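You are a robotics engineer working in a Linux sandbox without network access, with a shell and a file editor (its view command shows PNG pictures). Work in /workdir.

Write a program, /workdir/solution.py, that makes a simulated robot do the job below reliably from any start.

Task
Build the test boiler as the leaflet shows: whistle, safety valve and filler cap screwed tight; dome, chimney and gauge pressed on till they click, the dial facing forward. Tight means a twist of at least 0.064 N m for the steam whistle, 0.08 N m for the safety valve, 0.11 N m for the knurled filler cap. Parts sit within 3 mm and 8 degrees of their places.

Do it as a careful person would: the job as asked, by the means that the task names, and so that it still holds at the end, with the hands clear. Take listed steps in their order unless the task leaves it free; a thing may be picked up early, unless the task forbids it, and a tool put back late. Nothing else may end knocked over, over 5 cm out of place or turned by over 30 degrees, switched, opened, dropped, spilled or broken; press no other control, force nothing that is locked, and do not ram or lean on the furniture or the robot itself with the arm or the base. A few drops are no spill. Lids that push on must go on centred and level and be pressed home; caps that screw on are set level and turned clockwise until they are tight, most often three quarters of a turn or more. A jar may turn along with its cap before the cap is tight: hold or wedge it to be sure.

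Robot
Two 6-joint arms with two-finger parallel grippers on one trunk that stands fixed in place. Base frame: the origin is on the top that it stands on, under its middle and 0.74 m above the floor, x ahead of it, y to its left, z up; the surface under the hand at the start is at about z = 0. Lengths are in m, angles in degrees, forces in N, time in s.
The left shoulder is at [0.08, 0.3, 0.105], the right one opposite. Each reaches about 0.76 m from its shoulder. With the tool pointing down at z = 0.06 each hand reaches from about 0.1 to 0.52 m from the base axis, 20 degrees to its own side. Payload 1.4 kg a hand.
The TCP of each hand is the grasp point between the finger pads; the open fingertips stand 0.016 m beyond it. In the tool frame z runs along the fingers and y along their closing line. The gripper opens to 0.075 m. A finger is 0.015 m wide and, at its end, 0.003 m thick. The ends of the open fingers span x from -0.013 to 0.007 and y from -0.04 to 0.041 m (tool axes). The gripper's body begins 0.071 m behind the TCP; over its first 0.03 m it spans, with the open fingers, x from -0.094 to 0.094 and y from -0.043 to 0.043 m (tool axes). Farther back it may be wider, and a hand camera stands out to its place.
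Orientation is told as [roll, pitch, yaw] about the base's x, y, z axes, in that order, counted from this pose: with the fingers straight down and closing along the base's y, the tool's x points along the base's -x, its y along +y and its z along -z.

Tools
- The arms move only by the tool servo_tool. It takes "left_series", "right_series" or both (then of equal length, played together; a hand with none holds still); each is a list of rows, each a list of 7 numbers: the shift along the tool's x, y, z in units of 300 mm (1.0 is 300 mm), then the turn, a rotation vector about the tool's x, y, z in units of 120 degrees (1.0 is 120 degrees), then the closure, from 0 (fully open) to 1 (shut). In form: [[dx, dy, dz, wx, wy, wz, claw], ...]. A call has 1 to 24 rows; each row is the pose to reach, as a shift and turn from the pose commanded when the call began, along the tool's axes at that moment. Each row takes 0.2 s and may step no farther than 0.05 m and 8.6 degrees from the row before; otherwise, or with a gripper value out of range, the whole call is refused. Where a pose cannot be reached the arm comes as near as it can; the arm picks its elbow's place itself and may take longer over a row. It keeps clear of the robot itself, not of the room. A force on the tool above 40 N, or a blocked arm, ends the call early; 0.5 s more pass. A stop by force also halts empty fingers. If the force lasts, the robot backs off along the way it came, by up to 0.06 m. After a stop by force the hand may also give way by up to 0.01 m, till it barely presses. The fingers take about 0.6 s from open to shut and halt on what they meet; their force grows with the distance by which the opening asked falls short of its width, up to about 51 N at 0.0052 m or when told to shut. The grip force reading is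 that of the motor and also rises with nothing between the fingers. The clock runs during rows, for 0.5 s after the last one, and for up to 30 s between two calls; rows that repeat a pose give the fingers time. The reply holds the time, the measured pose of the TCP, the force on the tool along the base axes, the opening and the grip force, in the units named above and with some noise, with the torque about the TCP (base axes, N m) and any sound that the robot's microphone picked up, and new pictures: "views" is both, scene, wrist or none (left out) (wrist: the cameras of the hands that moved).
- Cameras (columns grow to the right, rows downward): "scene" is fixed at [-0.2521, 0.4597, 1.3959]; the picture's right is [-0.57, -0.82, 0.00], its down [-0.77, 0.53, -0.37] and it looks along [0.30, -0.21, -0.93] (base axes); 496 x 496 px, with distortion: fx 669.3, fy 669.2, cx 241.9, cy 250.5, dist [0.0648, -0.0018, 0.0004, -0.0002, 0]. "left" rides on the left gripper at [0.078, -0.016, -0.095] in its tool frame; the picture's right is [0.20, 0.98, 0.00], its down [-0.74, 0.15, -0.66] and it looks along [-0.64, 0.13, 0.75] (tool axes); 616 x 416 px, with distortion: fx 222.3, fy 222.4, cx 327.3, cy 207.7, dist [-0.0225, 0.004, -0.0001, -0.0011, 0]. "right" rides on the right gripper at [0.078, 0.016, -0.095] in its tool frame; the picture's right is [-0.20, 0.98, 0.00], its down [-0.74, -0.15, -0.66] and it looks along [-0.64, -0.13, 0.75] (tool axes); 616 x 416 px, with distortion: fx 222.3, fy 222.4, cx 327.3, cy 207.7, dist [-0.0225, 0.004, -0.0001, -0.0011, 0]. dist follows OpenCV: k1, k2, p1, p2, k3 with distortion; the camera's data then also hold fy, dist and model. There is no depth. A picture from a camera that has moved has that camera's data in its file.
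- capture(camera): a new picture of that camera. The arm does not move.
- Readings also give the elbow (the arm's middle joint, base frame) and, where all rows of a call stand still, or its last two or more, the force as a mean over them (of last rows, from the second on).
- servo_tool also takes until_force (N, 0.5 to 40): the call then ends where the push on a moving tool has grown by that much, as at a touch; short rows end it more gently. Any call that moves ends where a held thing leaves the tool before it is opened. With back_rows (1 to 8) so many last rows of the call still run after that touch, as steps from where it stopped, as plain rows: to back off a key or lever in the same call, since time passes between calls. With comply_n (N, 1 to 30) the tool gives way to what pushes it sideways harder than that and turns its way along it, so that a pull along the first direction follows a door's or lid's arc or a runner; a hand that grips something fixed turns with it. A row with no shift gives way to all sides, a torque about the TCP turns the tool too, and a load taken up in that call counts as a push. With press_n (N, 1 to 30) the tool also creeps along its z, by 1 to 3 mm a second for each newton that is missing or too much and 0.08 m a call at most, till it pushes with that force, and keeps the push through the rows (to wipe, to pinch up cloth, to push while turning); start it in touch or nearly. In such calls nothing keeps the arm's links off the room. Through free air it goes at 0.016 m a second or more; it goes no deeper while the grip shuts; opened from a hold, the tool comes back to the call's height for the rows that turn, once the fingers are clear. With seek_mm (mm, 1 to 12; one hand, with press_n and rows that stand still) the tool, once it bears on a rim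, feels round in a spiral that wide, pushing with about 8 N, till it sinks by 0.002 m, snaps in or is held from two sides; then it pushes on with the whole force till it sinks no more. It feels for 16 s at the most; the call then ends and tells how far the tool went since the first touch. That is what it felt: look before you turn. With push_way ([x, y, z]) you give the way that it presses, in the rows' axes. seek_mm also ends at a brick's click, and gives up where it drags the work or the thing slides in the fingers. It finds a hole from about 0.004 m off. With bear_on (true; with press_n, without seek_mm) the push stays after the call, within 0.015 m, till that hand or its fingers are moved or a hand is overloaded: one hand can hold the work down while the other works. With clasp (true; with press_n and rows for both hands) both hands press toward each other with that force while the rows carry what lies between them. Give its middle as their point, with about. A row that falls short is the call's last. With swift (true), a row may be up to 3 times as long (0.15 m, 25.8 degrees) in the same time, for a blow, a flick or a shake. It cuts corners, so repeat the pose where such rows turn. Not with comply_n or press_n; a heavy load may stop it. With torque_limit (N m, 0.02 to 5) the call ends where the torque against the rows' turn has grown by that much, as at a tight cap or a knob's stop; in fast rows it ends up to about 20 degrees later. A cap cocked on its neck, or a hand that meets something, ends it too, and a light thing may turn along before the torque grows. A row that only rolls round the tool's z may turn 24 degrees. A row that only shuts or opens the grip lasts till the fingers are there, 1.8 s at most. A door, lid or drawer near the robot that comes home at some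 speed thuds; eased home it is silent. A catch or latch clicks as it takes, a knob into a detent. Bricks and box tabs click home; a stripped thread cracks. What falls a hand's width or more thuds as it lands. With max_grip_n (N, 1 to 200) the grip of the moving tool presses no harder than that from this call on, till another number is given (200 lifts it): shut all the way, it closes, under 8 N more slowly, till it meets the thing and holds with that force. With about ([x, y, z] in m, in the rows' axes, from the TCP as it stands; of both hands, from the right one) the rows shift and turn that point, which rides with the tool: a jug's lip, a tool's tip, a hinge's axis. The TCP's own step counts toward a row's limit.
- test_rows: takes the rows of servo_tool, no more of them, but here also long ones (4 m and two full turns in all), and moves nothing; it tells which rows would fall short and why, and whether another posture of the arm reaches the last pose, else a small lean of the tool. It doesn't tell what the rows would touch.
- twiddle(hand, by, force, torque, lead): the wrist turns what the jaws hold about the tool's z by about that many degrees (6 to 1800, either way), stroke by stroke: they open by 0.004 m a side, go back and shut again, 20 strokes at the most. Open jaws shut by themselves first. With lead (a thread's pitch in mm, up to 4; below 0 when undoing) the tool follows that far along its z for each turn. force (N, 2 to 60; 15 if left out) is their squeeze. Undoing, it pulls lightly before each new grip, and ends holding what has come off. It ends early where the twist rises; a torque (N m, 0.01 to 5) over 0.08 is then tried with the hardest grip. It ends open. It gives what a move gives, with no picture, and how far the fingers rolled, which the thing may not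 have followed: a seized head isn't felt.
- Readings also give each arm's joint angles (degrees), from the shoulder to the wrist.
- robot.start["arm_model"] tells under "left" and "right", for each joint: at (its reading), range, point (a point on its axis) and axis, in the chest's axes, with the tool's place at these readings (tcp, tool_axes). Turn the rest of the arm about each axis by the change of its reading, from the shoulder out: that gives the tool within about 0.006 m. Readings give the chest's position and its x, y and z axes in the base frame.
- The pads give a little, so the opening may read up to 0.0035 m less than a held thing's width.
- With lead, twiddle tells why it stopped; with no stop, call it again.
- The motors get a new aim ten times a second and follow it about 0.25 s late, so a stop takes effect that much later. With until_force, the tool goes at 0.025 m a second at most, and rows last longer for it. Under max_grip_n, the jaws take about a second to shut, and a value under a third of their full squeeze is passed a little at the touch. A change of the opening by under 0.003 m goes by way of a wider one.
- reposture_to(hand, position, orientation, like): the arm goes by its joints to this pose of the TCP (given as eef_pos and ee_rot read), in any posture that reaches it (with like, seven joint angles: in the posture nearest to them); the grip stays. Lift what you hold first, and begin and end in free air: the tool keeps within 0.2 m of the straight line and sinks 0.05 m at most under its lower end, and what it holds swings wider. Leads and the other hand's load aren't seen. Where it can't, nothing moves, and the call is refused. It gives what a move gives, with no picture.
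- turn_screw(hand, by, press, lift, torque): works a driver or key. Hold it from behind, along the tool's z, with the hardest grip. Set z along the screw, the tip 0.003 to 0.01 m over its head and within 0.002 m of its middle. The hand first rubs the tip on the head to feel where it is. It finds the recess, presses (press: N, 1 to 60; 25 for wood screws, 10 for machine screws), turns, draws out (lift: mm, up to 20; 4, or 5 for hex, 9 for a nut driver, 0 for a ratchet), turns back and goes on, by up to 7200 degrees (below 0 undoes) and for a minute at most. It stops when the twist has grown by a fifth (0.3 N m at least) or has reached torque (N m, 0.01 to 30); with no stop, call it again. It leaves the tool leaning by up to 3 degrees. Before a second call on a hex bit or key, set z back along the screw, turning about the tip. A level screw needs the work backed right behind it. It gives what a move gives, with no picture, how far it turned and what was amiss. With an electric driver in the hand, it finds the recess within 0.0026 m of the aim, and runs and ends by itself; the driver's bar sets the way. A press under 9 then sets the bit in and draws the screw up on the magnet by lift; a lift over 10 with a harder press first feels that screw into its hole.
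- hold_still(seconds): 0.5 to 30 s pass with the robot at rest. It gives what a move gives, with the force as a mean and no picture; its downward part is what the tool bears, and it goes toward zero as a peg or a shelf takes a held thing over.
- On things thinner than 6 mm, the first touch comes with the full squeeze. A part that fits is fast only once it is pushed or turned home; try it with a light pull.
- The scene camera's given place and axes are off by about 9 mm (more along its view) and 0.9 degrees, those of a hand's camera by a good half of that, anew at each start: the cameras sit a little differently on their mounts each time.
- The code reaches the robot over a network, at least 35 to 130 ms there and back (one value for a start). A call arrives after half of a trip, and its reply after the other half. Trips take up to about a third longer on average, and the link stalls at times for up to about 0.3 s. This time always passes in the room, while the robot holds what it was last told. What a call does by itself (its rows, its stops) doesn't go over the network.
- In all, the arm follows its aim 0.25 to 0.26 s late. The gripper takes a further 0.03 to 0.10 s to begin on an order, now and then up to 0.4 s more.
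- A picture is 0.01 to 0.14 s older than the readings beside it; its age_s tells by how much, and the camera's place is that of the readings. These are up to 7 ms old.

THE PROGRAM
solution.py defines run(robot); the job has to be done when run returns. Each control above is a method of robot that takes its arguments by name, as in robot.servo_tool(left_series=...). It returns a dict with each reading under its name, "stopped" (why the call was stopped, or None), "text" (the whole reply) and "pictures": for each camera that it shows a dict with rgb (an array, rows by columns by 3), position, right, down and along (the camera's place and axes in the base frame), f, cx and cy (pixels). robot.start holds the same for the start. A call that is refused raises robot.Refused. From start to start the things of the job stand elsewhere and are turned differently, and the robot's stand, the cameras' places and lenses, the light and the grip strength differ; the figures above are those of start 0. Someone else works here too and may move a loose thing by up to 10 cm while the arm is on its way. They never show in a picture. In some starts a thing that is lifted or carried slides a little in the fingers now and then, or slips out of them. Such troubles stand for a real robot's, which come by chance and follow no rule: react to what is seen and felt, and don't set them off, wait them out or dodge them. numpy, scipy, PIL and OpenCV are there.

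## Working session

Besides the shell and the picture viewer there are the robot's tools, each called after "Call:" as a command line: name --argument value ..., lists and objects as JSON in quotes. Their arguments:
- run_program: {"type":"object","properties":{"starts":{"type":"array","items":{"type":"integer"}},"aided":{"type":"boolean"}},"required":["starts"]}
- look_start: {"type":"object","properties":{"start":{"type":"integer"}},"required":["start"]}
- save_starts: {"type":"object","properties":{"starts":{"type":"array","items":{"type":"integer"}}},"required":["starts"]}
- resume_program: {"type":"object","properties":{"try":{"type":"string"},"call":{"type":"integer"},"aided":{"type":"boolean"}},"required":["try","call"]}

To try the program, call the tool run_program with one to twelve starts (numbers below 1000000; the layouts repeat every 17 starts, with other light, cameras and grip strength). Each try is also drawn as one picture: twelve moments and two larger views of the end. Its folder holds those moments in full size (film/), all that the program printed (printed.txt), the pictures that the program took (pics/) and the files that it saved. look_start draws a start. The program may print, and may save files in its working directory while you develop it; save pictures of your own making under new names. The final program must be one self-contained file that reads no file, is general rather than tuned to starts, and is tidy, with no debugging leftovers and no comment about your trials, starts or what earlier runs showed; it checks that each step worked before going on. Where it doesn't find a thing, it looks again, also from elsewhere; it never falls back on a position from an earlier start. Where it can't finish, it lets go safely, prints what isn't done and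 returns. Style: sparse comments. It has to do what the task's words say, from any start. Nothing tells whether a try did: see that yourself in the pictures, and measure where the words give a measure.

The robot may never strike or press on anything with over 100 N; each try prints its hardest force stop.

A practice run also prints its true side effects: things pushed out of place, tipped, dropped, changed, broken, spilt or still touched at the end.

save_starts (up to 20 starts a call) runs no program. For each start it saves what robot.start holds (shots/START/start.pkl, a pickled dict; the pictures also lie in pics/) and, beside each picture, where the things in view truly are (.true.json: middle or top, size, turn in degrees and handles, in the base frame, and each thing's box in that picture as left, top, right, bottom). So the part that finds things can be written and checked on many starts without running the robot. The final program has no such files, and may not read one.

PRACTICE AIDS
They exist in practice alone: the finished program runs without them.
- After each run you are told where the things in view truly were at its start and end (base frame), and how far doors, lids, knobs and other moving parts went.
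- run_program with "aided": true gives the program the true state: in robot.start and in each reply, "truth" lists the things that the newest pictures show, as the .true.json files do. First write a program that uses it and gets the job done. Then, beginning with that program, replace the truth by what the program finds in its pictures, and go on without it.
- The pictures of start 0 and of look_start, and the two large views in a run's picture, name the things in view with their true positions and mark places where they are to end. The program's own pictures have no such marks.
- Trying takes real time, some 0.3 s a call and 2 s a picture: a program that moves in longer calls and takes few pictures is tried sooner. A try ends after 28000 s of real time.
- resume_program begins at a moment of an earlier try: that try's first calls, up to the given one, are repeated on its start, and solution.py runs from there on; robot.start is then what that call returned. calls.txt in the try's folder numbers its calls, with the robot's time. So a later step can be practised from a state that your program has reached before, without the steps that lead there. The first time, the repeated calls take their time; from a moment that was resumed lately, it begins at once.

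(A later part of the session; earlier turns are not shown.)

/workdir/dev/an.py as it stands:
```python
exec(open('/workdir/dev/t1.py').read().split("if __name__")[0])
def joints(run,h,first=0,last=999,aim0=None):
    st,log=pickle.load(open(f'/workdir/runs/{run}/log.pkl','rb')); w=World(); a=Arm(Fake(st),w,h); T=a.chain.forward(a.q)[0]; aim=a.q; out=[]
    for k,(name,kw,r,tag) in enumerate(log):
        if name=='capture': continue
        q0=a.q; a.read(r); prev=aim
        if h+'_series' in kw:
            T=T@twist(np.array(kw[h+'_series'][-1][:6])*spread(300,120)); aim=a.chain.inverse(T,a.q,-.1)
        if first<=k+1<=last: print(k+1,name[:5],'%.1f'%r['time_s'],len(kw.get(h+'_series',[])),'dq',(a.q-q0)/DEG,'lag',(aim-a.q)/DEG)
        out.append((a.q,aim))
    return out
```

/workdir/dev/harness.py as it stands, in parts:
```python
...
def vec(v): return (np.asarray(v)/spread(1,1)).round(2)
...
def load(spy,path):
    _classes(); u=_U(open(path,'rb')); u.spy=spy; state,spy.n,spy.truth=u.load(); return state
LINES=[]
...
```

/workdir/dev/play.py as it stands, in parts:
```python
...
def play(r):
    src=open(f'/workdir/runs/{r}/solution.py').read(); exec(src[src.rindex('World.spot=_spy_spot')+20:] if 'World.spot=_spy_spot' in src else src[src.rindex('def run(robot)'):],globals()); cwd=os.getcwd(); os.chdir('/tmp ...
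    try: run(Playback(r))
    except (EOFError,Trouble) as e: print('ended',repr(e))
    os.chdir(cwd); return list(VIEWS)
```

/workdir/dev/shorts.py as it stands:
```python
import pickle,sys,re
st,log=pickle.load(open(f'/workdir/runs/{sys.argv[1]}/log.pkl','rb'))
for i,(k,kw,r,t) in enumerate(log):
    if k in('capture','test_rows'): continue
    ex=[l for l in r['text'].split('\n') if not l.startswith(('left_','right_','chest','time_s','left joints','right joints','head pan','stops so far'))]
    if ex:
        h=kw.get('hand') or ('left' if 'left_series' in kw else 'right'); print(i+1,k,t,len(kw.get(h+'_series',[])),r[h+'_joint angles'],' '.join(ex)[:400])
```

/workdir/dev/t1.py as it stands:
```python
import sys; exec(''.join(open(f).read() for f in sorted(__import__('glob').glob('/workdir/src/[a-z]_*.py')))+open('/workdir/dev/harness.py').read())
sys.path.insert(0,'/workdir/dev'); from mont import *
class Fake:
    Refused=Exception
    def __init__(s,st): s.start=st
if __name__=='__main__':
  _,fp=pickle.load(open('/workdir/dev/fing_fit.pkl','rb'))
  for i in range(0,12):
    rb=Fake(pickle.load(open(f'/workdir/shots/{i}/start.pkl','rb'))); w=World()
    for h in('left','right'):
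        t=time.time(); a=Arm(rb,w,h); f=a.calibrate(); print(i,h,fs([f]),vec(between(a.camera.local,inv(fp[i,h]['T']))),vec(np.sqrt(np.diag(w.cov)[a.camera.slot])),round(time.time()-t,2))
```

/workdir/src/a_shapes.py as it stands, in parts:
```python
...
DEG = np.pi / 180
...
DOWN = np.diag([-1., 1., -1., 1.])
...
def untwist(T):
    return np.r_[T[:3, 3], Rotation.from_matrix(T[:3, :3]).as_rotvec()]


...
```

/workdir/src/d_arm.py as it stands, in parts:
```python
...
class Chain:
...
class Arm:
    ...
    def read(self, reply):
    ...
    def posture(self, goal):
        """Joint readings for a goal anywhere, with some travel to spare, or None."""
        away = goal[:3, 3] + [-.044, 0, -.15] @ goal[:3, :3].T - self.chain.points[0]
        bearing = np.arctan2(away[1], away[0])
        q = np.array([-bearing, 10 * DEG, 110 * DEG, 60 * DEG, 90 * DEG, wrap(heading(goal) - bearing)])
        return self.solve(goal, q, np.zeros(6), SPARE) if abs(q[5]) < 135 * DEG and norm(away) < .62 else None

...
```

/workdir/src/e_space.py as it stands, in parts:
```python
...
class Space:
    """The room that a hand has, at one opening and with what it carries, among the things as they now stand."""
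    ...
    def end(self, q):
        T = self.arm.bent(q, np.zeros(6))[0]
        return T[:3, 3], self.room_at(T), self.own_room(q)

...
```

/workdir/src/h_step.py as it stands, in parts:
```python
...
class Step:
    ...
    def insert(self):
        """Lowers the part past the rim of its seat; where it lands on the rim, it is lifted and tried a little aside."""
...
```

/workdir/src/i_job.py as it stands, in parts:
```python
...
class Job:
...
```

```bash
cd /workdir; cut -c1-200 runs/024_start0/dbg.txt | grep -v travelled | head -70
```

```text
n0 t0 l g75.1 F[ 0  0 -1] PLAN burner [  0.    0.   23.5 180.   -0.    0. ] 180.0 real 1
n5 t7 l g48.0 F[1 0 2] approach [0.38 n659 s1.2] [-14.61   5.94  41.79  -0.34  -2.42   1.57]
n7 t10 l g48.0 F[0 0 2] approach [0.45 n686 s2.5] [-0.15  1.17 21.12  1.09 -0.83  0.16]
n9 t12 l g48.0 F[1 0 1] approach [0.46 n656 s1.3] [-1.02 -0.66  9.23  0.65 -0.61 -0.33]
n11 t13 l g48.0 F[2 0 2] at [0.46 n673 s1.4] [-0.24 -0.    0.03  0.46 -0.1  -0.24]
n13 t15 l g29.5 F[0 0 3] held [0.46 n652 s0.6] [-1.15  0.06 -1.05  0.1  -0.43 -0.15]
 TRUE burner [0.132, 0.444, 0.03] yaw -90.0 tilt 0 z [0.022, 0.038] |
n19 t28 l g29.5 F[ 2 -1  0] look [0.53 n1044 s1.2] [0.52 n643 s1.5 g-0.00] off [ 3.5  -8.49 24.79 -0.34  0.38  0.49] hand [-1.11  0.06 -1.1   0.1  -0.39 -0.15]
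n21 t30 l g29.5 F[0 0 0] look [0.56 n1061 s1.7] [0.55 n645 s1.5 g-0.00] off [ 0.09 -0.78 10.3  -0.2   0.03  0.19] hand [-1.11  0.06 -1.11  0.1  -0.37 -0.15]
checkpoint burner_hover call 21
n23 t36 l g29.5 F[0 0 1] look [0.55 n1037 s1.6] [0.54 n644 s1.5 g0.00] off [ 0.74 -0.29  7.09 -0.06 -0.33  0.09] hand [-1.1   0.06 -1.13  0.1  -0.37 -0.15]
n23 t36 l g29.5 F[0 0 1] align [-0.74  0.29  0.51  0.06  0.33 -0.09]
n25 t42 l g29.5 F[1 0 0] look [0.54 n1032 s1.2] [0.54 n644 s1.5 g0.00] off [ 0.13 -0.28  7.36 -0.27 -0.06 -0.05] hand [-1.09  0.06 -1.14  0.1  -0.36 -0.15]
n25 t42 l g29.5 F[1 0 0] align [-0.13  0.28  0.24  0.27  0.06  0.05]
n27 t48 l g29.5 F[ 0 -1  0] look [0.54 n971 s0.4] [0.55 n644 s1.5 g0.00] off [ 0.21  0.49  6.88 -0.08 -0.07  0.05] hand [-1.09  0.06 -1.14  0.1  -0.36 -0.15]
n27 t48 l g29.5 F[ 0 -1  0] align [-0.21 -0.49  0.72  0.08  0.07 -0.05]
n29 t54 l g29.5 F[2 0 0] look [0.53 n977 s1.2] [0.54 n645 s1.6 g0.00] off [ 0.31  0.29  7.19  0.09 -0.07 -0.12] hand [-1.08  0.06 -1.15  0.1  -0.36 -0.15]
n29 t54 l g29.5 F[2 0 0] align [-0.31 -0.29  0.41 -0.09  0.07  0.12]
n31 t56 l g29.5 F[1 1 3] look [0.52 n1025 s1.2] [0.55 n611 s1.7 g-0.00] off [ 0.23  0.11  1.09  0.15 -0.1  -0.03] hand [-1.07  0.06 -1.17  0.1  -0.35 -0.15]
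 TRUE burner [0.185, 0.205, 0.021] yaw 90.0 tilt 1 z [0.012, 0.029] | firebox [0.185, 0.195, 0.03] yaw -90.0 tilt 0 z [0.0, 0.06] |
checkpoint burner_in call 31
n32 t58 l g29.5 F[0 1 6] lowered [ 0.01  0.2   0.97 -0.01 -0.17 -0.02]
n33 t58 l g29.5 F[0 1 6] look [0.52 n1027 s1.0] [0.55 n614 s1.6 g0.01] off [ 0.09  0.1   0.96 -0.02 -0.18  0.02] hand [-1.08  0.06 -1.15  0.1  -0.35 -0.15]
n36 t63 l g40.5 F[ 0  0 -1] look [0.53 n1258 s2.8] [0.62 n583 s1.6 g0.00] off [ 0.24  0.06  0.2   0.14 -0.33  0.22] hand 
 TRUE burner [0.185, 0.205, 0.02] yaw 90.0 tilt 0 z [0.012, 0.028] | firebox [0.185, 0.195, 0.03] yaw -90.0 tilt 0 z [0.0, 0.06] |
checkpoint burner_done call 36
n36 t63 l g40.5 F[ 0  0 -1] PLAN barrel [  0.     1.55  41.96 162.    -0.     0.  ] 0.0 real 115
n42 t75 l g74.4 F[-1 -2 -1] approach [0.35 n1276 s2.1] [ -1.84 -17.84  75.06  -1.01   1.06   0.06]
n44 t79 l g74.4 F[ 1 -1  1] approach [0.37 n1314 s1.8] [-0.35 -4.2  19.81  0.13  0.03 -0.25]
n46 t81 l g74.4 F[1 0 1] approach [0.35 n1243 s2.4] [-1.34 -3.33  9.34  0.05 -0.28 -0.03]
n48 t83 l g74.4 F[ 0 -1  1] at [0.32 n1133 s1.1] [ 0.57  0.13 -0.42 -0.05  0.07  0.05]
n50 t84 l g55.5 F[ 2 -1  5] held [0.31 n1127 s0.8] [ 0.5  -0.14 -0.58  0.23  0.1  -0.03]
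 TRUE barrel [0.207, 0.495, 0.057] yaw -90.0 tilt 1 z [0.018, 0.096] |
n55 t91 l g55.5 F[ 3  0 -4] look [0.58 n174 s1.0] [0.32 n1127 s0.9 g-0.00] off [-5.53 66.65 19.5  -0.3   0.32 -0.11] hand [ 0.47 -0.14 -0.56  0.24  0.09 -0.03]
n58 t96 l g55.5 F[ 3  0 -5] look [0.64 n220 s1.4] [0.36 n1127 s0.4 g0.00] off [ 4.6  -0.14 29.85  6.41  0.27  0.03] hand [ 0.5  -0.14 -0.59  0.24  0.09 -0.02]
n60 t100 l g55.5 F[ 0 -2 -4] look [0.54 n339 s0.6] [0.35 n1126 s0.6 g0.00] off [ 0.38  0.33 12.06 -0.07  0.1  -0.23] hand [ 0.51 -0.14 -0.6   0.24  0.09 -0.02]
checkpoint barrel_hover call 60
n62 t107 l g55.5 F[ 0 -1 -7] look [0.59 n336 s1.5] [0.35 n1126 s0.6 g0.00] off [ 0.09 -1.29  9.06 -0.09  0.16  0.04] hand [ 0.5  -0.14 -0.59  0.24  0.08 -0.02]
n62 t107 l g55.5 F[ 0 -1 -7] align [-0.09  1.28  0.74  0.09 -0.16 -0.04]
n64 t114 l g55.5 F[ 0  0 -6] look [0.52 n355 s1.0] [0.35 n1126 s0.6 g0.00] off [ 0.47 -0.04 10.38 -0.02 -0.14 -0.17] hand [ 0.5  -0.14 -0.59  0.24  0.08 -0.02]
n64 t114 l g55.5 F[ 0  0 -6] align [-0.47  0.04 -0.58  0.02  0.14  0.18]
n66 t120 l g55.5 F[ 0  0 -6] look [0.54 n349 s1.3] [0.35 n1127 s0.6 g0.00] off [ 0.47  0.67  9.66  0.25 -0.09 -0.05] hand [ 0.5  -0.14 -0.59  0.24  0.08 -0.02]
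n66 t120 l g55.5 F[ 0  0 -6] align [-0.47 -0.67  0.15 -0.25  0.09  0.05]
n68 t127 l g55.5 F[ 0  1 -5] look [0.51 n339 s0.5] [0.35 n1126 s0.6 g0.00] off [ 0.23  0.07  9.41  0.03 -0.09  0.12] hand [ 0.5  -0.14 -0.59  0.24  0.08 -0.02]
n68 t127 l g55.5 F[ 0  1 -5] align [-0.23 -0.07  0.39 -0.03  0.09 -0.12]
n70 t130 l g55.5 F[3 0 3] look [0.51 n350 s1.6] [0.35 n1126 s0.6 g0.00] off [ 1.23  0.15  5.64  0.23 -0.25  0.13] hand [ 0.5  -0.14 -0.6   0.24  0.08 -0.02]
n73 t138 l g55.5 F[ 0  1 -6] look [0.56 n349 s0.8] [0.35 n1126 s0.6 g0.00] off [-0.05 -0.79  9.81  0.07 -0.01 -0.04] hand [ 0.56 -0.14 -0.69  0.24  0.08 -0.02]
n73 t138 l g55.5 F[ 0  1 -6] align [ 0.05  0.79 -0.01 -0.07  0.01  0.04]
n75 t144 l g55.5 F[-1  0 -7] look [0.54 n340 s0.5] [0.35 n1126 s0.5 g0.00] off [ 0.01 -0.57  9.43 -0.1   0.09 -0.04] hand [ 0.56 -0.14 -0.7   0.24  0.08 -0.02]
n75 t144 l g55.5 F[-1  0 -7] align [-0.01  0.57  0.38  0.1  -0.09  0.04]
n77 t150 l g55.5 F[ 0  0 -6] look [0.51 n340 s0.5] [0.35 n1126 s0.5 g0.00] off [ 0.3  -0.1   9.8  -0.02 -0.11 -0.05] hand [ 0.56 -0.14 -0.7   0.24  0.08 -0.02]
n77 t150 l g55.5 F[ 0  0 -6] align [-0.3   0.09 -0.    0.02  0.11  0.05]
n79 t157 l g55.5 F[ 0  0 -6] look [0.55 n347 s0.7] [0.35 n1126 s0.6 g0.00] off [-0.17 -0.44  9.9   0.    0.12  0.14] hand [ 0.56 -0.14 -0.7   0.24  0.08 -0.02]
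n79 t157 l g55.5 F[ 0  0 -6] align [ 0.17  0.44 -0.1  -0.   -0.12 -0.14]
n81 t160 l g55.5 F[1 1 3] look [0.58 n337 s0.5] [0.35 n1126 s0.6 g-0.00] off [ 0.74 -1.9   6.79 -0.15 -0.15  0.23] hand [ 0.56 -0.14 -0.7   0.24  0.08 -0.02]
n84 t168 l g55.5 F[ 0  0 -6] look [0.54 n351 s0.8] [0.36 n1127 s0.6 g0.00] off [ 0.03  0.93  9.64 -0.04 -0.06 -0.1 ] hand [ 0.52 -0.14 -0.64  0.24  0.08 -0.02]
n84 t168 l g55.5 F[ 0  0 -6] align [-0.03 -0.13  0.16  0.04  0.06  0.1 ]
n86 t171 l g55.5 F[ 1 -1 -1] look [0.53 n364 s0.4] [0.35 n1126 s0.5 g0.00] off [ 0.93  0.89  5.93  0.01 -0.27 -0.17] hand [ 0.53 -0.14 -0.64  0.24  0.08 -0.02]
n89 t179 l g55.5 F[ 0  0 -6] look [0.54 n340 s1.1] [0.35 n1126 s0.6 g0.00] off [-1.1  -0.09  9.49 -0.15  0.03 -0.12] hand [ 0.54 -0.14 -0.66  0.24  0.08 -0.02]
n89 t179 l g55.5 F[ 0  0 -6] align [ 0.3   0.09  0.31  0.15 -0.03  0.12]
n91 t186 l g55.5 F[ 0  0 -6] look [0.52 n335 s0.5] [0.35 n1125 s0.6 g0.00] off [-0.89 -0.07  9.15  0.05  0.13 -0.02] hand [ 0.53 -0.14 -0.65  0.24  0.08 -0.02]
n91 t186 l g55.5 F[ 0  0 -6] align [ 0.09  0.07  0.65 -0.05 -0.13  0.02]
n93 t189 l g55.5 F[0 0 4] look [0.51 n339 s0.7] [0.35 n1125 s0.6 g0.00] off [-0.87 -0.04  6.6   0.2   0.03 -0.01] hand [ 0.53 -0.14 -0.65  0.24  0.08 -0.02]
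n96 t197 l g55.5 F[ 0  0 -6] look [0.55 n347 s0.7] [0.35 n1127 s0.6 g0.00] off [-0.24 -0.53 10.05 -0.03 -0.04  0.12] hand [ 0.5  -0.13 -0.6   0.24  0.08 -0.02]
n96 t197 l g55.5 F[ 0  0 -6] align [ 0.23 -0.27 -0.25  0.03  0.04 -0.12]
n98 t204 l g55.5 F[ 1  0 -6] look [0.52 n340 s0.6] [0.35 n1126 s0.6 g0.00] off [ 0.04 -0.22 10.44  0.18  0.07  0.12] hand [ 0.5  -0.13 -0.59  0.24  0.08 -0.02]
n98 t204 l g55.5 F[ 1  0 -6] align [-0.05 -0.58 -0.64 -0.18 -0.07 -0.12]
n100 t211 l g55.5 F[ 0  0 -6] look [0.56 n342 s0.4] [0.35 n1126 s0.6 g0.00] off [-0.02 -1.01 10.15 -0.01 -0.02 -0.08] hand [ 0.51 -0.14 -0.61  0.24  0.08 -0.02]
n100 t211 l g55.5 F[ 0  0 -6] align [ 0.01  0.21 -0.35  0.01  0.02  0.08]
n102 t214 l g55.5 F[3 0 3] look [0.55 n351 s1.6] [0.34 n1127 s0.6 g-0.00] off [ 0.81 -1.31  6.65 -0.03 -0.1  -0.13] hand [ 0.5  -0.13 -0.6   0.24  0.08 -0.02]
```

```bash
cd /workdir; cut -c1-190 runs/024_start0/dbg.txt | grep -v -e travelled -e ' align ' | sed 's/ hand .*//' | tail -n +48; echo; tail -5 runs/024_start5/dbg.txt | cut -c1-200; python3 dev/shorts.py 024_start5;  python3 dev/shorts.py 024_start0
```

```text
n93 t189 l g55.5 F[0 0 4] look [0.51 n339 s0.7] [0.35 n1125 s0.6 g0.00] off [-0.87 -0.04  6.6   0.2   0.03 -0.01]
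n96 t197 l g55.5 F[ 0  0 -6] look [0.55 n347 s0.7] [0.35 n1127 s0.6 g0.00] off [-0.24 -0.53 10.05 -0.03 -0.04  0.12]
n98 t204 l g55.5 F[ 1  0 -6] look [0.52 n340 s0.6] [0.35 n1126 s0.6 g0.00] off [ 0.04 -0.22 10.44  0.18  0.07  0.12]
n100 t211 l g55.5 F[ 0  0 -6] look [0.56 n342 s0.4] [0.35 n1126 s0.6 g0.00] off [-0.02 -1.01 10.15 -0.01 -0.02 -0.08]
n102 t214 l g55.5 F[3 0 3] look [0.55 n351 s1.6] [0.34 n1127 s0.6 g-0.00] off [ 0.81 -1.31  6.65 -0.03 -0.1  -0.13]
n105 t222 l g55.5 F[ 0  1 -6] look [0.52 n352 s1.0] [0.35 n1127 s0.6 g0.00] off [ 1.05 -0.24  9.93 -0.07 -0.08 -0.12]
n107 t230 l g55.5 F[ 0  1 -6] look [0.52 n339 s1.1] [0.35 n1127 s0.6 g0.00] off [0.81 0.1  9.89 0.1  0.1  0.14]
n109 t233 l g55.5 F[ 0  1 -5] look [0.55 n354 s0.5] [0.35 n1127 s0.6 g0.00] off [ 1.05  0.49  3.68  0.17 -0.01  0.13]
 TRUE barrel [0.185, 0.205, 0.078] yaw -90.0 tilt 0 z [0.04, 0.116] | firebox [0.185, 0.195, 0.03] yaw -90.0 tilt 0 z [0.0, 0.06] |
checkpoint barrel_in call 109
n110 t237 l g55.5 F[ 0 -1 -1] lowered [ 1.09  0.64  0.2  -0.07 -0.27  0.05]
n111 t237 l g55.5 F[ 0 -1 -1] look [0.51 n372 s1.4] [0.34 n1128 s0.6 g0.00] off [ 1.13  0.88  0.14 -0.02 -0.25  0.11]
n116 t251 l g65.6 F[-1 -1 -2] look [0.74 n289 s2.2] [0.30 n1455 s0.9 g0.00] off [ 0.84  1.04  0.32 -0.14 -0.45  0.08]
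 TRUE barrel [0.185, 0.205, 0.074] yaw -90.0 tilt 0 z [0.036, 0.112] | firebox [0.185, 0.195, 0.03] yaw -90.0 tilt 0 z [0.0, 0.06] |
checkpoint barrel_done call 116
n116 t251 l g65.6 F[-1 -1 -2] PLAN whistle [   0.      0.     29.     23.49 -178.46   -0.  ] 90.0 real 479
n122 t264 l g30.0 F[-1  3  0] approach [0.33 n197 s1.2] [-2.43 -3.12 45.92  0.2   0.41  0.32]
n124 t266 l g30.0 F[1 0 2] approach [0.34 n224 s1.4] [-0.52 -0.21 22.23  0.03  0.18 -0.1 ]
n126 t268 l g30.0 F[1 0 2] approach [0.39 n236 s0.5] [-0.76 -0.14 10.21 -0.    0.15 -0.02]
n128 t269 l g30.0 F[0 0 2] at [0.39 n242 s0.8] [-0.26 -0.16 -0.41  0.   -0.16  0.16]
n130 t271 l g10.7 F[0 0 4] held [0.32 n173 s0.5] [-0.13  0.06 -0.89 -0.03 -0.2   0.3 ]
 TRUE whistle [0.141, -0.021, 0.038] yaw -95.0 tilt 1 z [0.019, 0.058] |
n135 t279 l g10.7 F[ 2 -1  2] look [0.27 n1588 s2.2 g0.03] [0.32 n179 s0.5 g0.02] off [ 1.05 -1.67 32.07 -4.68 -5.5   0.14]
n137 t284 l g10.7 F[0 1 1] look [0.35 n1635 s1.9 g-0.03] [0.26 n179 s0.4 g0.03] off [ 0.77 -0.25 14.55 -0.04  0.13  0.38]
checkpoint whistle_hover call 137
n140 t292 l g10.7 F[ 1  1 -1] look [0.26 n1634 s0.8 g-0.00] [0.27 n179 s0.2 g0.02] off [ 0.3   0.29 10.26 -0.31 -1.65 -0.04]
n142 t299 l g10.7 F[-1  1 -1] look [0.26 n1650 s2.0 g0.02] [0.26 n178 s0.2 g0.02] off [-1.13  0.29 10.68 -0.26 -1.89 -0.01]
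n144 t306 l g10.7 F[ 0 -1  0] look [0.24 n1633 s1.4 g0.00 BAD] [0.27 n176 s0.2 g0.05] off [-0.62  0.11 11.18 -0.35 -1.91  0.18]
n146 t310 l g10.7 F[-2  0  3] look [0.28 n1651 s2.3 g0.02] [0.30 n172 s0.4 g0.07 JOLT] off [ 0.34  0.21  5.07  0.65 -0.02  0.16]
 TRUE whistle [0.186, 0.249, 0.127] yaw 2.0 tilt 1 z [0.107, 0.146] | barrel [0.185, 0.205, 0.074] yaw -90.0 tilt 1 z [0.036, 0.113] |
checkpoint whistle_in call 146
n147 t314 l g10.7 F[ 2 -2  5] lowered [-0.02  0.17  4.82  0.35 -0.44 -0.04]
n148 t314 l g10.7 F[ 2 -2  5] look [0.29 n1655 s1.0 g0.00] [0.29 n170 s0.4 g0.01] off [-0.08  0.15  4.89  0.34 -0.41 -0.08]
n148 t314 l g10.7 F[ 2 -2  5] sweep -30.00000000000001 90.0 129.99999999999997
n150 t322 l g10.7 F[ 0 -3  2] stroke 120 [ 0.02 -0.05  0.05] [ 0.68 -0.72  1.35  0.68  1.12 -0.98] 0 []
n154 t330 l g21.4 F[2 0 0] back [0.32 n880 s1.8 g0.02] [-0.97  0.07  0.82  0.04  0.1  -0.24]
 TRUE whistle [0.185, 0.25, 0.126] yaw -117.0 tilt 0 z [0.107, 0.146] |
n157 t338 l g10.7 F[1 1 2] stroke 280 [-0.12 -0.14  0.02] [ 0.54 -0.44  1.18  0.69 -0.38 -1.14] 0 []
n161 t346 l g21.8 F[2 0 2] back [0.34 n877 s0.8 g0.00] [-0.96  0.46  0.17 -0.29 -0.25 -0.48]
 TRUE whistle [0.185, 0.25, 0.126] yaw 84.0 tilt 0 z [0.106, 0.145] |
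n164 t356 l g10.8 F[ 1 -2  2] stroke 440 [-0.01 -0.07  0.08] [ 0.2  -0.63  1.16  0.82  1.12 -1.36] 0 []
n168 t363 l g21.5 F[ 2 -1  1] back [0.32 n875 s0.6 g0.00] [-1.24  0.29 -0.05  0.23 -0.14 -0.61]
 TRUE whistle [0.185, 0.25, 0.125] yaw -75.0 tilt 0 z [0.106, 0.145] |
n171 t372 l g10.6 F[ 1 -1  1] stroke 600 [-0.11 -0.03  0.07] [ 0.21 -0.74  1.18  0.76  1.01 -1.81] 0 []
n175 t380 l g21.4 F[ 3 -2  1] back [0.33 n865 s0.6 g0.00] [-0.15  0.37  0.3  -0.09  0.05 -0.76]
 TRUE whistle [0.185, 0.25, 0.125] yaw 127.0 tilt 0 z [0.105, 0.144] |
n178 t389 l g10.7 F[ 0 -2  1] stroke 760 [ 0.02 -0.05  0.06] [ 0.4  -0.74  1.23  0.68  1.17 -0.95] 0 []
n182 t397 l g21.5 F[ 1 -2  1] back [0.33 n880 s0.5 g0.00] [-2.37  0.44  1.22 -0.3  -0.07 -0.41]
 TRUE whistle [0.185, 0.25, 0.125] yaw -31.0 tilt 0 z [0.105, 0.144] |
n186 t411 l g10.5 F[ 0 -2  2] stroke 920 [ 0.06 -0.04  0.08] [ 0.33 -0.43  1.09  0.91  0.65 -1.3 ] 0 []
n190 t419 l g21.6 F[2 0 1] back [0.33 n867 s0.5 g0.00] [ 0.49 -0.93 -0.74  0.14  0.05 -0.56]
 TRUE whistle [0.185, 0.25, 0.124] yaw 169.0 tilt 0 z [0.105, 0.144] |
n193 t428 l g10.7 F[ 0 -3  2] stroke 1080 [ 0.03 -0.07  0.09] [ 0.25 -0.33  1.06  0.7   1.16 -1.54] 0 []
n197 t435 l g21.5 F[ 1 -1  1] back [0.33 n873 s1.0 g0.01] [-1.66  1.74  0.26 -0.01 -0.03 -0.69]
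 TRUE whistle [0.185, 0.25, 0.124] yaw -22.0 tilt 0 z [0.104, 0.143] |
n201 t449 l g10.8 F[ 0 -3  2] stroke 1240 [ 0.12 -0.09  0.07] [ 0.68 -0.41  0.99  0.78  0.64 -0.62] 0 []
n205 t457 l g21.8 F[ 3 -1  2] back [0.32 n879 s0.9 g0.00] [-1.44 -0.16 -0.12 -0.09 -0.15 -0.32]
 TRUE whistle [0.185, 0.25, 0.123] yaw 178.0 tilt 0 z [0.104, 0.143] |
n208 t466 l g10.5 F[ 0 -2  2] stroke 1400 [ 0.   -0.02  0.11] [ 0.59 -0.56  1.06  0.58  1.01 -1.62] 0 []
n212 t474 l g21.7 F[ 2 -1  1] back [0.33 n879 s0.7 g0.00] [-1.59  0.43 -0.08 -0.23 -0.11 -0.35]
 TRUE whistle [0.185, 0.25, 0.123] yaw 19.0 tilt 0 z [0.103, 0.142] |
n216 t488 l g10.8 F[ 1 -1  2] stroke 1560 [ 0.04 -0.1   0.2 ] [ 0.95 -0.56  1.09  0.36 -0.72 -2.01] 1 []
n219 t492 l g21.7 F[-1  0 -2] back [0.34 n956 s1.9 g0.03] [-1.18 -1.82  0.29  0.44  0.22 -0.69]
 TRUE whistle [0.185, 0.25, 0.123] yaw 1.0 tilt 0 z [0.103, 0.142] |
n222 t502 l g10.6 F[1 0 0] stroke 1605 [-0.05 -0.13  0.28] [ 0.67 -0.71  1.07  0.77  0.28 -2.8 ] 2 []
n226 t516 l g21.7 F[-1  0 -2] look [0.32 n1086 s1.6 g0.02] [0.38 n209 s1.4 g0.08 JOLT] off [  -0.96    1.55    3.75    0.15   -1.25 -163.88]
 TRUE whistle [0.185, 0.25, 0.123] yaw 1.0 tilt 0 z [0.103, 0.142] | barrel [0.185, 0.206, 0.074] yaw -90.0 tilt 0 z [0.036, 0.112] |
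checkpoint whistle_done call 226
n226 t516 l g21.7 F[-1  0 -2] PLAN valve [   0.      0.     27.     23.49 -178.46   -0.  ] 29.999999999999996 real 880
n232 t524 l g31.6 F[-1  4 -1] approach [0.40 n192 s0.7] [-2.06 -3.69 50.97  0.4   0.61  0.1 ]
n234 t527 l g31.6 F[0 0 1] approach [0.39 n221 s1.0] [ 1.05 -1.14 23.62  0.06  0.69  0.44]
n236 t528 l g31.6 F[1 0 2] approach [0.39 n228 s0.5] [ 0.11 -0.44 11.91 -0.16  0.18  0.12]
n241 t545 l g31.6 F[0 0 0] at [0.35 n225 s2.1] [ 0.86  0.32 -0.86 -0.   -0.29  0.14]
n243 t547 l g15.1 F[0 0 0] held [0.21 n215 s1.2 BAD] [ 0.68  0.   -0.65  0.   -0.3   0.14]
 TRUE valve [0.136, -0.089, 0.036] yaw -112.0 tilt 2 z [0.019, 0.052] |
n248 t554 l g15.1 F[ 2 -2  1] look [0.26 n1304 s3.3 g0.04] [0.33 n219 s1.6 g0.06 JOLT] off [ 3.43  2.36 32.49  1.   -1.82  1.24]
n250 t557 l g15.1 F[1 0 1] look [0.30 n1251 s2.5 g0.05] [0.40 n183 s2.5 g0.08 JOLT] off [  4.7    1.45  13.91   3.1  -10.48   0.74]
checkpoint valve_hover call 250
n253 t565 l g15.0 F[ 0  0 -1] look [0.25 n1299 s0.5 g0.04 JOLT] [0.43 n169 s1.5 g0.13 JOLT] off [ 4.35 -0.26 11.55  3.28 -7.64  0.34]

n8 t15 r g48.0 F[0 1 2] approach [0.55 n704 s1.5] [-1.19  0.8  17.74 -0.03 -0.74  0.25]
n10 t16 r g48.0 F[1 1 1] approach [0.53 n658 s4.3] [-2.23  0.97  6.91  1.01 -0.45  0.32]
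n15 t34 r g48.0 F[-1  0  0] at [0.55 n737 s1.9] [-0.76  2.99  0.11 -0.27 -0.18 -0.21]
n17 t36 r g29.3 F[-1 -1  0] held [0.54 n667 s1.3] [-0.55 -0.2  -0.02 -0.06 -0.55 -0.01]
 TRUE burner [0.138, 0.044, 0.03] yaw -93.0 tilt 0 z [0.022, 0.039] |
```

```bash
cd /workdir; ls -la --time-style=full-iso runs/024_start0 runs/024_start5 | cut -c30-120; ls -la --time-style=full-iso runs/020_start0/*.ck runs/020_start5/*.ck | cut -c30-130; nproc; free -g | head -2; ps aux --sort=-%cpu | head -5 | cut -c1-200
```

```text
 4096 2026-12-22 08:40:23.365666833 +0000 .
 4096 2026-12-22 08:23:29.561712361 +0000 ..
29945 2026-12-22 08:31:29.281690818 +0000 barrel_done.ck
89212 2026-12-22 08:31:29.245690819 +0000 barrel_done.png
29296 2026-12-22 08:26:33.973704080 +0000 barrel_hover.ck
29291 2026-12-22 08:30:59.177692170 +0000 barrel_in.ck
90975 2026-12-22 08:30:59.141692171 +0000 barrel_in.png
29417 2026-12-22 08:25:24.917707181 +0000 burner_done.ck
45680 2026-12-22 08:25:24.893707182 +0000 burner_done.png
28762 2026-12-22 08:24:24.813709880 +0000 burner_hover.ck
28762 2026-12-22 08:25:11.525707782 +0000 burner_in.ck
20506 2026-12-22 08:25:11.493707784 +0000 burner_in.png
 5408 1970-01-01 00:00:00.000000000 +0000 calls.txt
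16578 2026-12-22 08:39:29.188140174 +0000 dbg.txt
 4096 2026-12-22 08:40:23.341666834 +0000 film
44924 1970-01-01 00:00:00.000000000 +0000 film.png
64362 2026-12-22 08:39:29.181669266 +0000 log.pkl
 4096 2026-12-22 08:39:27.776998299 +0000 pics
   59 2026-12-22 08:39:29.188140174 +0000 printed.txt
66276 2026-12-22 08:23:29.168100516 +0000 solution.py
31944 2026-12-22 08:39:14.109669943 +0000 valve_hover.ck
32816 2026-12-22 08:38:09.561672842 +0000 whistle_done.ck
88178 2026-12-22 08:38:09.525672843 +0000 whistle_done.png
31624 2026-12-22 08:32:24.325688346 +0000 whistle_hover.ck
31621 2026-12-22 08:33:14.165686107 +0000 whistle_in.ck
20807 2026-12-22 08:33:14.141686109 +0000 whistle_in.png



4096 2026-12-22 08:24:49.353708778 +0000 .
4096 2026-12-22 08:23:29.561712361 +0000 ..
 349 1970-01-01 00:00:00.000000000 +0000 calls.txt
 680 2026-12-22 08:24:22.671340790 +0000 dbg.txt
4096 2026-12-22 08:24:49.345708778 +0000 film
5033 1970-01-01 00:00:00.000000000 +0000 film.png
9575 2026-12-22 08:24:22.665709977 +0000 log.pkl
4096 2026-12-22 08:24:19.870877446 +0000 pics
  61 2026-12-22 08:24:22.671340790 +0000 printed.txt
6276 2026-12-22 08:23:29.571877385 +0000 solution.py
6773 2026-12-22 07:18:14.865888166 +0000 runs/020_start0/barrel_done.ck
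5951 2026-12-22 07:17:30.969890137 +0000 runs/020_start0/barrel_hover.ck
6827 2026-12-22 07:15:19.013896063 +0000 runs/020_start0/burner_done.ck
5998 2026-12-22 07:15:02.361896811 +0000 runs/020_start0/burner_hover.ck
7717 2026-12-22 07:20:27.453882212 +0000 runs/020_start0/whistle_hover.ck
9780 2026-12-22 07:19:06.505885847 +0000 runs/020_start5/barrel_done.ck
9605 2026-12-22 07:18:41.001886992 +0000 runs/020_start5/barrel_hover.ck
9862 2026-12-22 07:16:48.525892043 +0000 runs/020_start5/burner_done.ck
9682 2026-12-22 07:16:31.601892803 +0000 runs/020_start5/burner_hover.ck
1930 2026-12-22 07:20:47.909881293 +0000 runs/020_start5/whistle_hover.ck
2
               total        used        free      shared  buff/cache   available
Mem:               3           0           3           0           0           3
USER       PID %CPU %MEM    VSZ   RSS TTY      STAT START   TIME COMMAND
root         1  0.2  0.3  65936 13412 ?        S<Ll 05:28   0:41 /process_api --firecracker-init --addr 0.0.0.0:2024 --max-ws-buffer-size 32768 --block-local-connections --log-vsock-port 5002 --contro
root      4055  0.1  0.0      0     0 ?        I    07:53   0:12 [kdamond.0]
root        15  0.0  0.0      0     0 ?        I    05:28   0:01 [rcu_preempt]
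```

```bash
cd /workdir; ls runs/024_start0/pics | tail -8; python3 - <<'EOF'
import cv2,sys
sys.path.insert(0,'dev'); from mont import *
d='runs/024_start0/'
a=cv2.imread(d+'barrel_in.png')[0:620,100:1132]
b=cv2.imread(d+'whistle_in.png')[0:620,100:1132]
cv2.imwrite('v/a.png',np.vstack([a,b]))
EOF
```

```text
287_left.json
287_left.png
292_left.json
292_left.png
294_left.json
294_left.png
297_left.json
297_left.png
```

View /workdir/v/a.png

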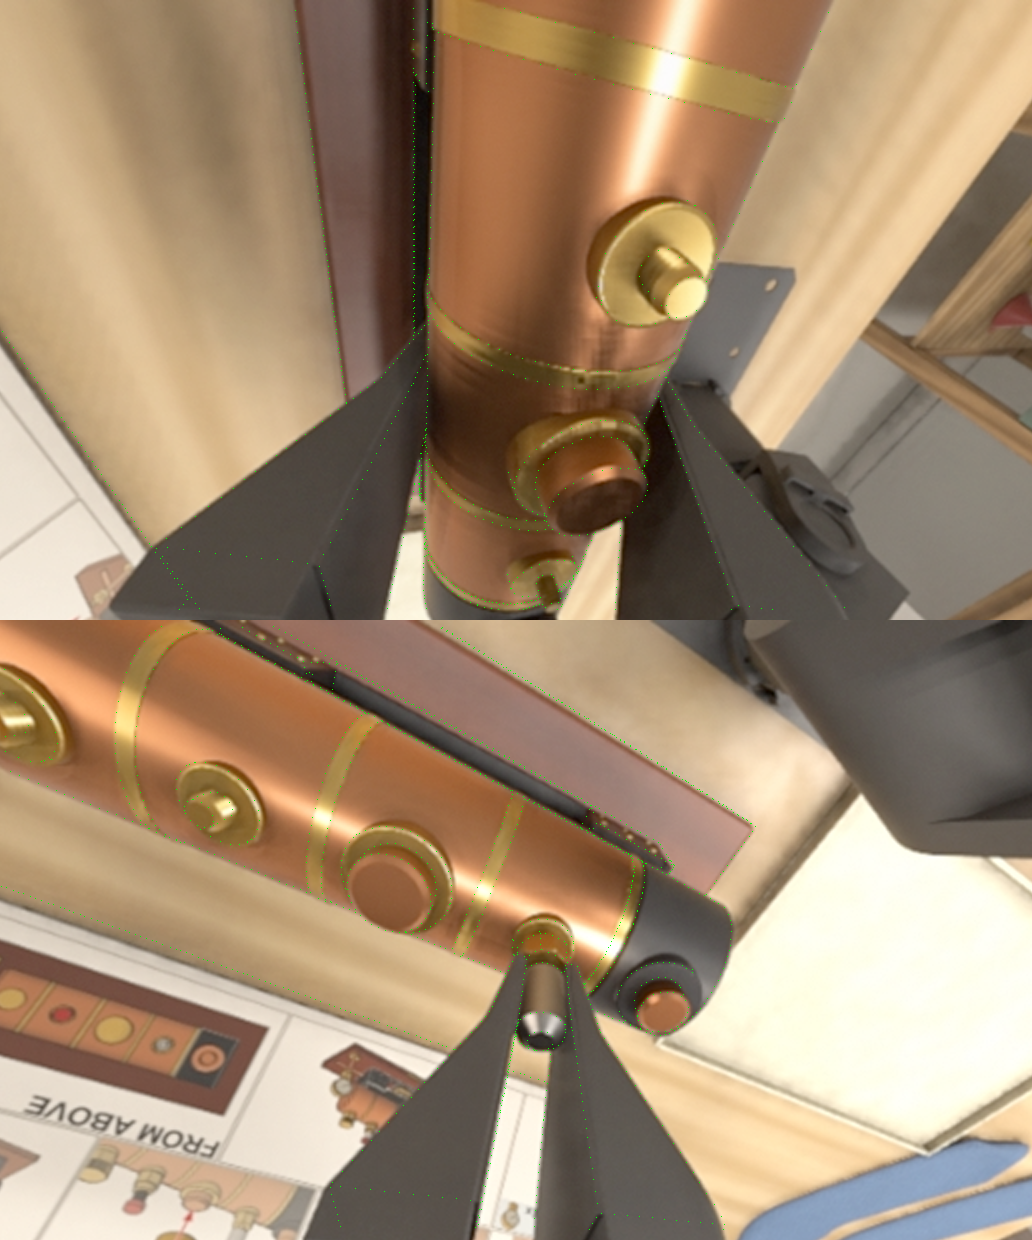

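```bash
cd /workdir
cat > /tmp/a.py <<'EOF'
exec(open('/workdir/dev/an.py').read())
joints('024_start5','right',5,18)
st,log=pickle.load(open('/workdir/runs/024_start5/log.pkl','rb'))
for i,(k,kw,r,t) in enumerate(log):
    if k=='servo_tool': print(i+1,r['right_joint angles'],r['right_wrist_force'],r['right_moment'])
    if k=='test_rows': print(i+1,r['text'][:300])
print(st['arm_model']['right']['range'])
EOF
python3 /tmp/a.py; cat runs/024_start5/dbg.txt | cut -c1-150
```

```text
n0 t0 r g74.9 F[ 0 -1  0] PLAN burner [  0.    0.   23.5 180.   -0.    0. ] 0.0 real 1
n5 t12 r g48.0 F[ 0 -4 -1] travelled [ 0.77 -8.24  0.59  1.41  0.58  0.31]
n6 t12 r g48.0 F[ 0 -4 -1] approach [0.60 n583 s1.8] [-21.89 -12.79  44.59   2.36  -2.69  -3.4 ]
n8 t15 r g48.0 F[0 1 2] approach [0.55 n704 s1.5] [-1.19  0.8  17.74 -0.03 -0.74  0.25]
n10 t16 r g48.0 F[1 1 1] approach [0.53 n658 s4.3] [-2.23  0.97  6.91  1.01 -0.45  0.32]
n15 t34 r g48.0 F[-1  0  0] at [0.55 n737 s1.9] [-0.76  2.99  0.11 -0.27 -0.18 -0.21]
n17 t36 r g29.3 F[-1 -1  0] held [0.54 n667 s1.3] [-0.55 -0.2  -0.02 -0.06 -0.55 -0.01]
 TRUE burner [0.138, 0.044, 0.03] yaw -93.0 tilt 0 z [0.022, 0.039] |Traceback (most recent call last):
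  File "/tmp/a.py", line 2, in <module>
    joints('024_start5','right',5,18)
    ~~~~~~^^^^^^^^^^^^^^^^^^^^^^^^^^^
  File "<string>", line 6, in joints
  File "<string>", line 604, in read
KeyError: 'right_ee_rot'
```

```bash
cd /workdir; sed -i "s/if name=='capture': continue/if name in('capture','test_rows'): continue/" dev/an.py; python3 /tmp/a.py
```

```text
5 servo 12.5 13 dq [ 23.74  19.2   -9.16 -10.54   0.06  10.84] lag [-0.06  1.42 -1.6  -0.75  0.5   0.65]
7 servo 15.0 8 dq [-0.25  2.75  1.58 -6.92  1.85 -3.63] lag [-0.35  1.26  0.9  -0.96  1.12 -0.74]
9 servo 16.5 4 dq [ 0.17 -0.11  2.47 -2.73 -0.18  0.17] lag [-0.06  1.26  0.36 -0.62  0.08  0.74]
11 servo 18.1 4 dq [ 0.31  0.13  1.12 -2.    1.11  0.61] lag [ 0.28  1.39  0.72 -0.83  0.92  0.93]
12 servo 23.3 23 dq [-0.07  0.56 -0.07  0.13  0.04  0.22] lag [-0.09 -0.3  -0.3  -0.01  0.28  0.  ]
13 servo 28.4 23 dq [-0.03 -0.35 -0.07 -0.07 -0.01 -0.03] lag [ 0.02 -0.41 -0.15 -0.07  0.09  0.05]
14 servo 33.6 23 dq [ 0.03 -0.29  0.33 -0.23 -0.04 -0.06] lag [ 0.05 -0.19 -0.39  0.13  0.01  0.14]
16 servo 35.8 3 dq [-0.02 -0.   -0.02  0.02  0.    0.07] lag [ 0.07 -0.19 -0.37  0.11  0.01  0.07]
18 servo 37.7 6 dq [-0.24 -1.13 -2.7   3.53 -0.07 -0.14] lag [-0.07 -1.79 -1.63  1.4   0.13 -0.58]
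1 [-79.2, 1.9, 0.0, 104.8, 74.4, 90.1, -77.8] [0.0, -0.3, 0.2] [0.01, -0.02, 0.02]
2 every row is in reach
3 [-14.5, 4.9, 0.0, 98.6, 77.4, 89.2, -50.4] [-3.1, 0.6, -2.1] [-0.07, -0.02, 0.08]
4 [55.7, 8.2, 0.0, 91.3, 80.6, 88.5, -19.7] [-2.4, -2.1, -2.0] [0.03, -0.06, 0.1]
5 [79.4, 27.4, 0.0, 82.1, 70.1, 88.5, -8.9] [0.0, -3.7, -1.4] [-0.04, 0.02, 0.03]
7 [79.2, 30.1, 0.0, 83.8, 63.2, 90.4, -12.5] [-0.4, 1.2, 1.5] [-0.05, 0.07, -0.03]
9 [79.3, 30.1, 0.0, 86.2, 60.4, 90.2, -12.4] [0.8, 1.0, 1.0] [-0.05, 0.02, 0.03]
11 [79.7, 30.1, 0.0, 87.4, 58.4, 91.3, -11.7] [0.4, 0.1, 0.9] [-0.05, 0.06, 0.06]
12 [79.6, 30.7, 0.0, 87.3, 58.5, 91.4, -11.5] [-0.2, -1.6, -0.3] [0.0, -0.03, -0.01]
13 [79.5, 30.4, 0.0, 87.2, 58.5, 91.3, -11.6] [-0.1, 0.2, 0.0] [0.0, 0.01, -0.02]
14 [79.6, 30.1, 0.0, 87.5, 58.3, 91.3, -11.5] [-0.6, -0.4, -0.5] [0.03, 0.0, 0.01]
16 [79.6, 30.1, 0.0, 87.5, 58.3, 91.3, -11.6] [-0.7, -0.9, -0.1] [0.04, -0.02, -0.01]
18 [79.3, 29.0, 0.0, 84.8, 61.8, 91.3, -11.7] [-0.1, 0.8, -1.8] [0.04, -0.01, -0.05]
[[-148.0, 173.0], [-88.0, 118.0], [0.0, 0.0], [2.0, 175.0], [-88.0, 88.0], [2.0, 178.0], [-118.0, 118.0]]
```

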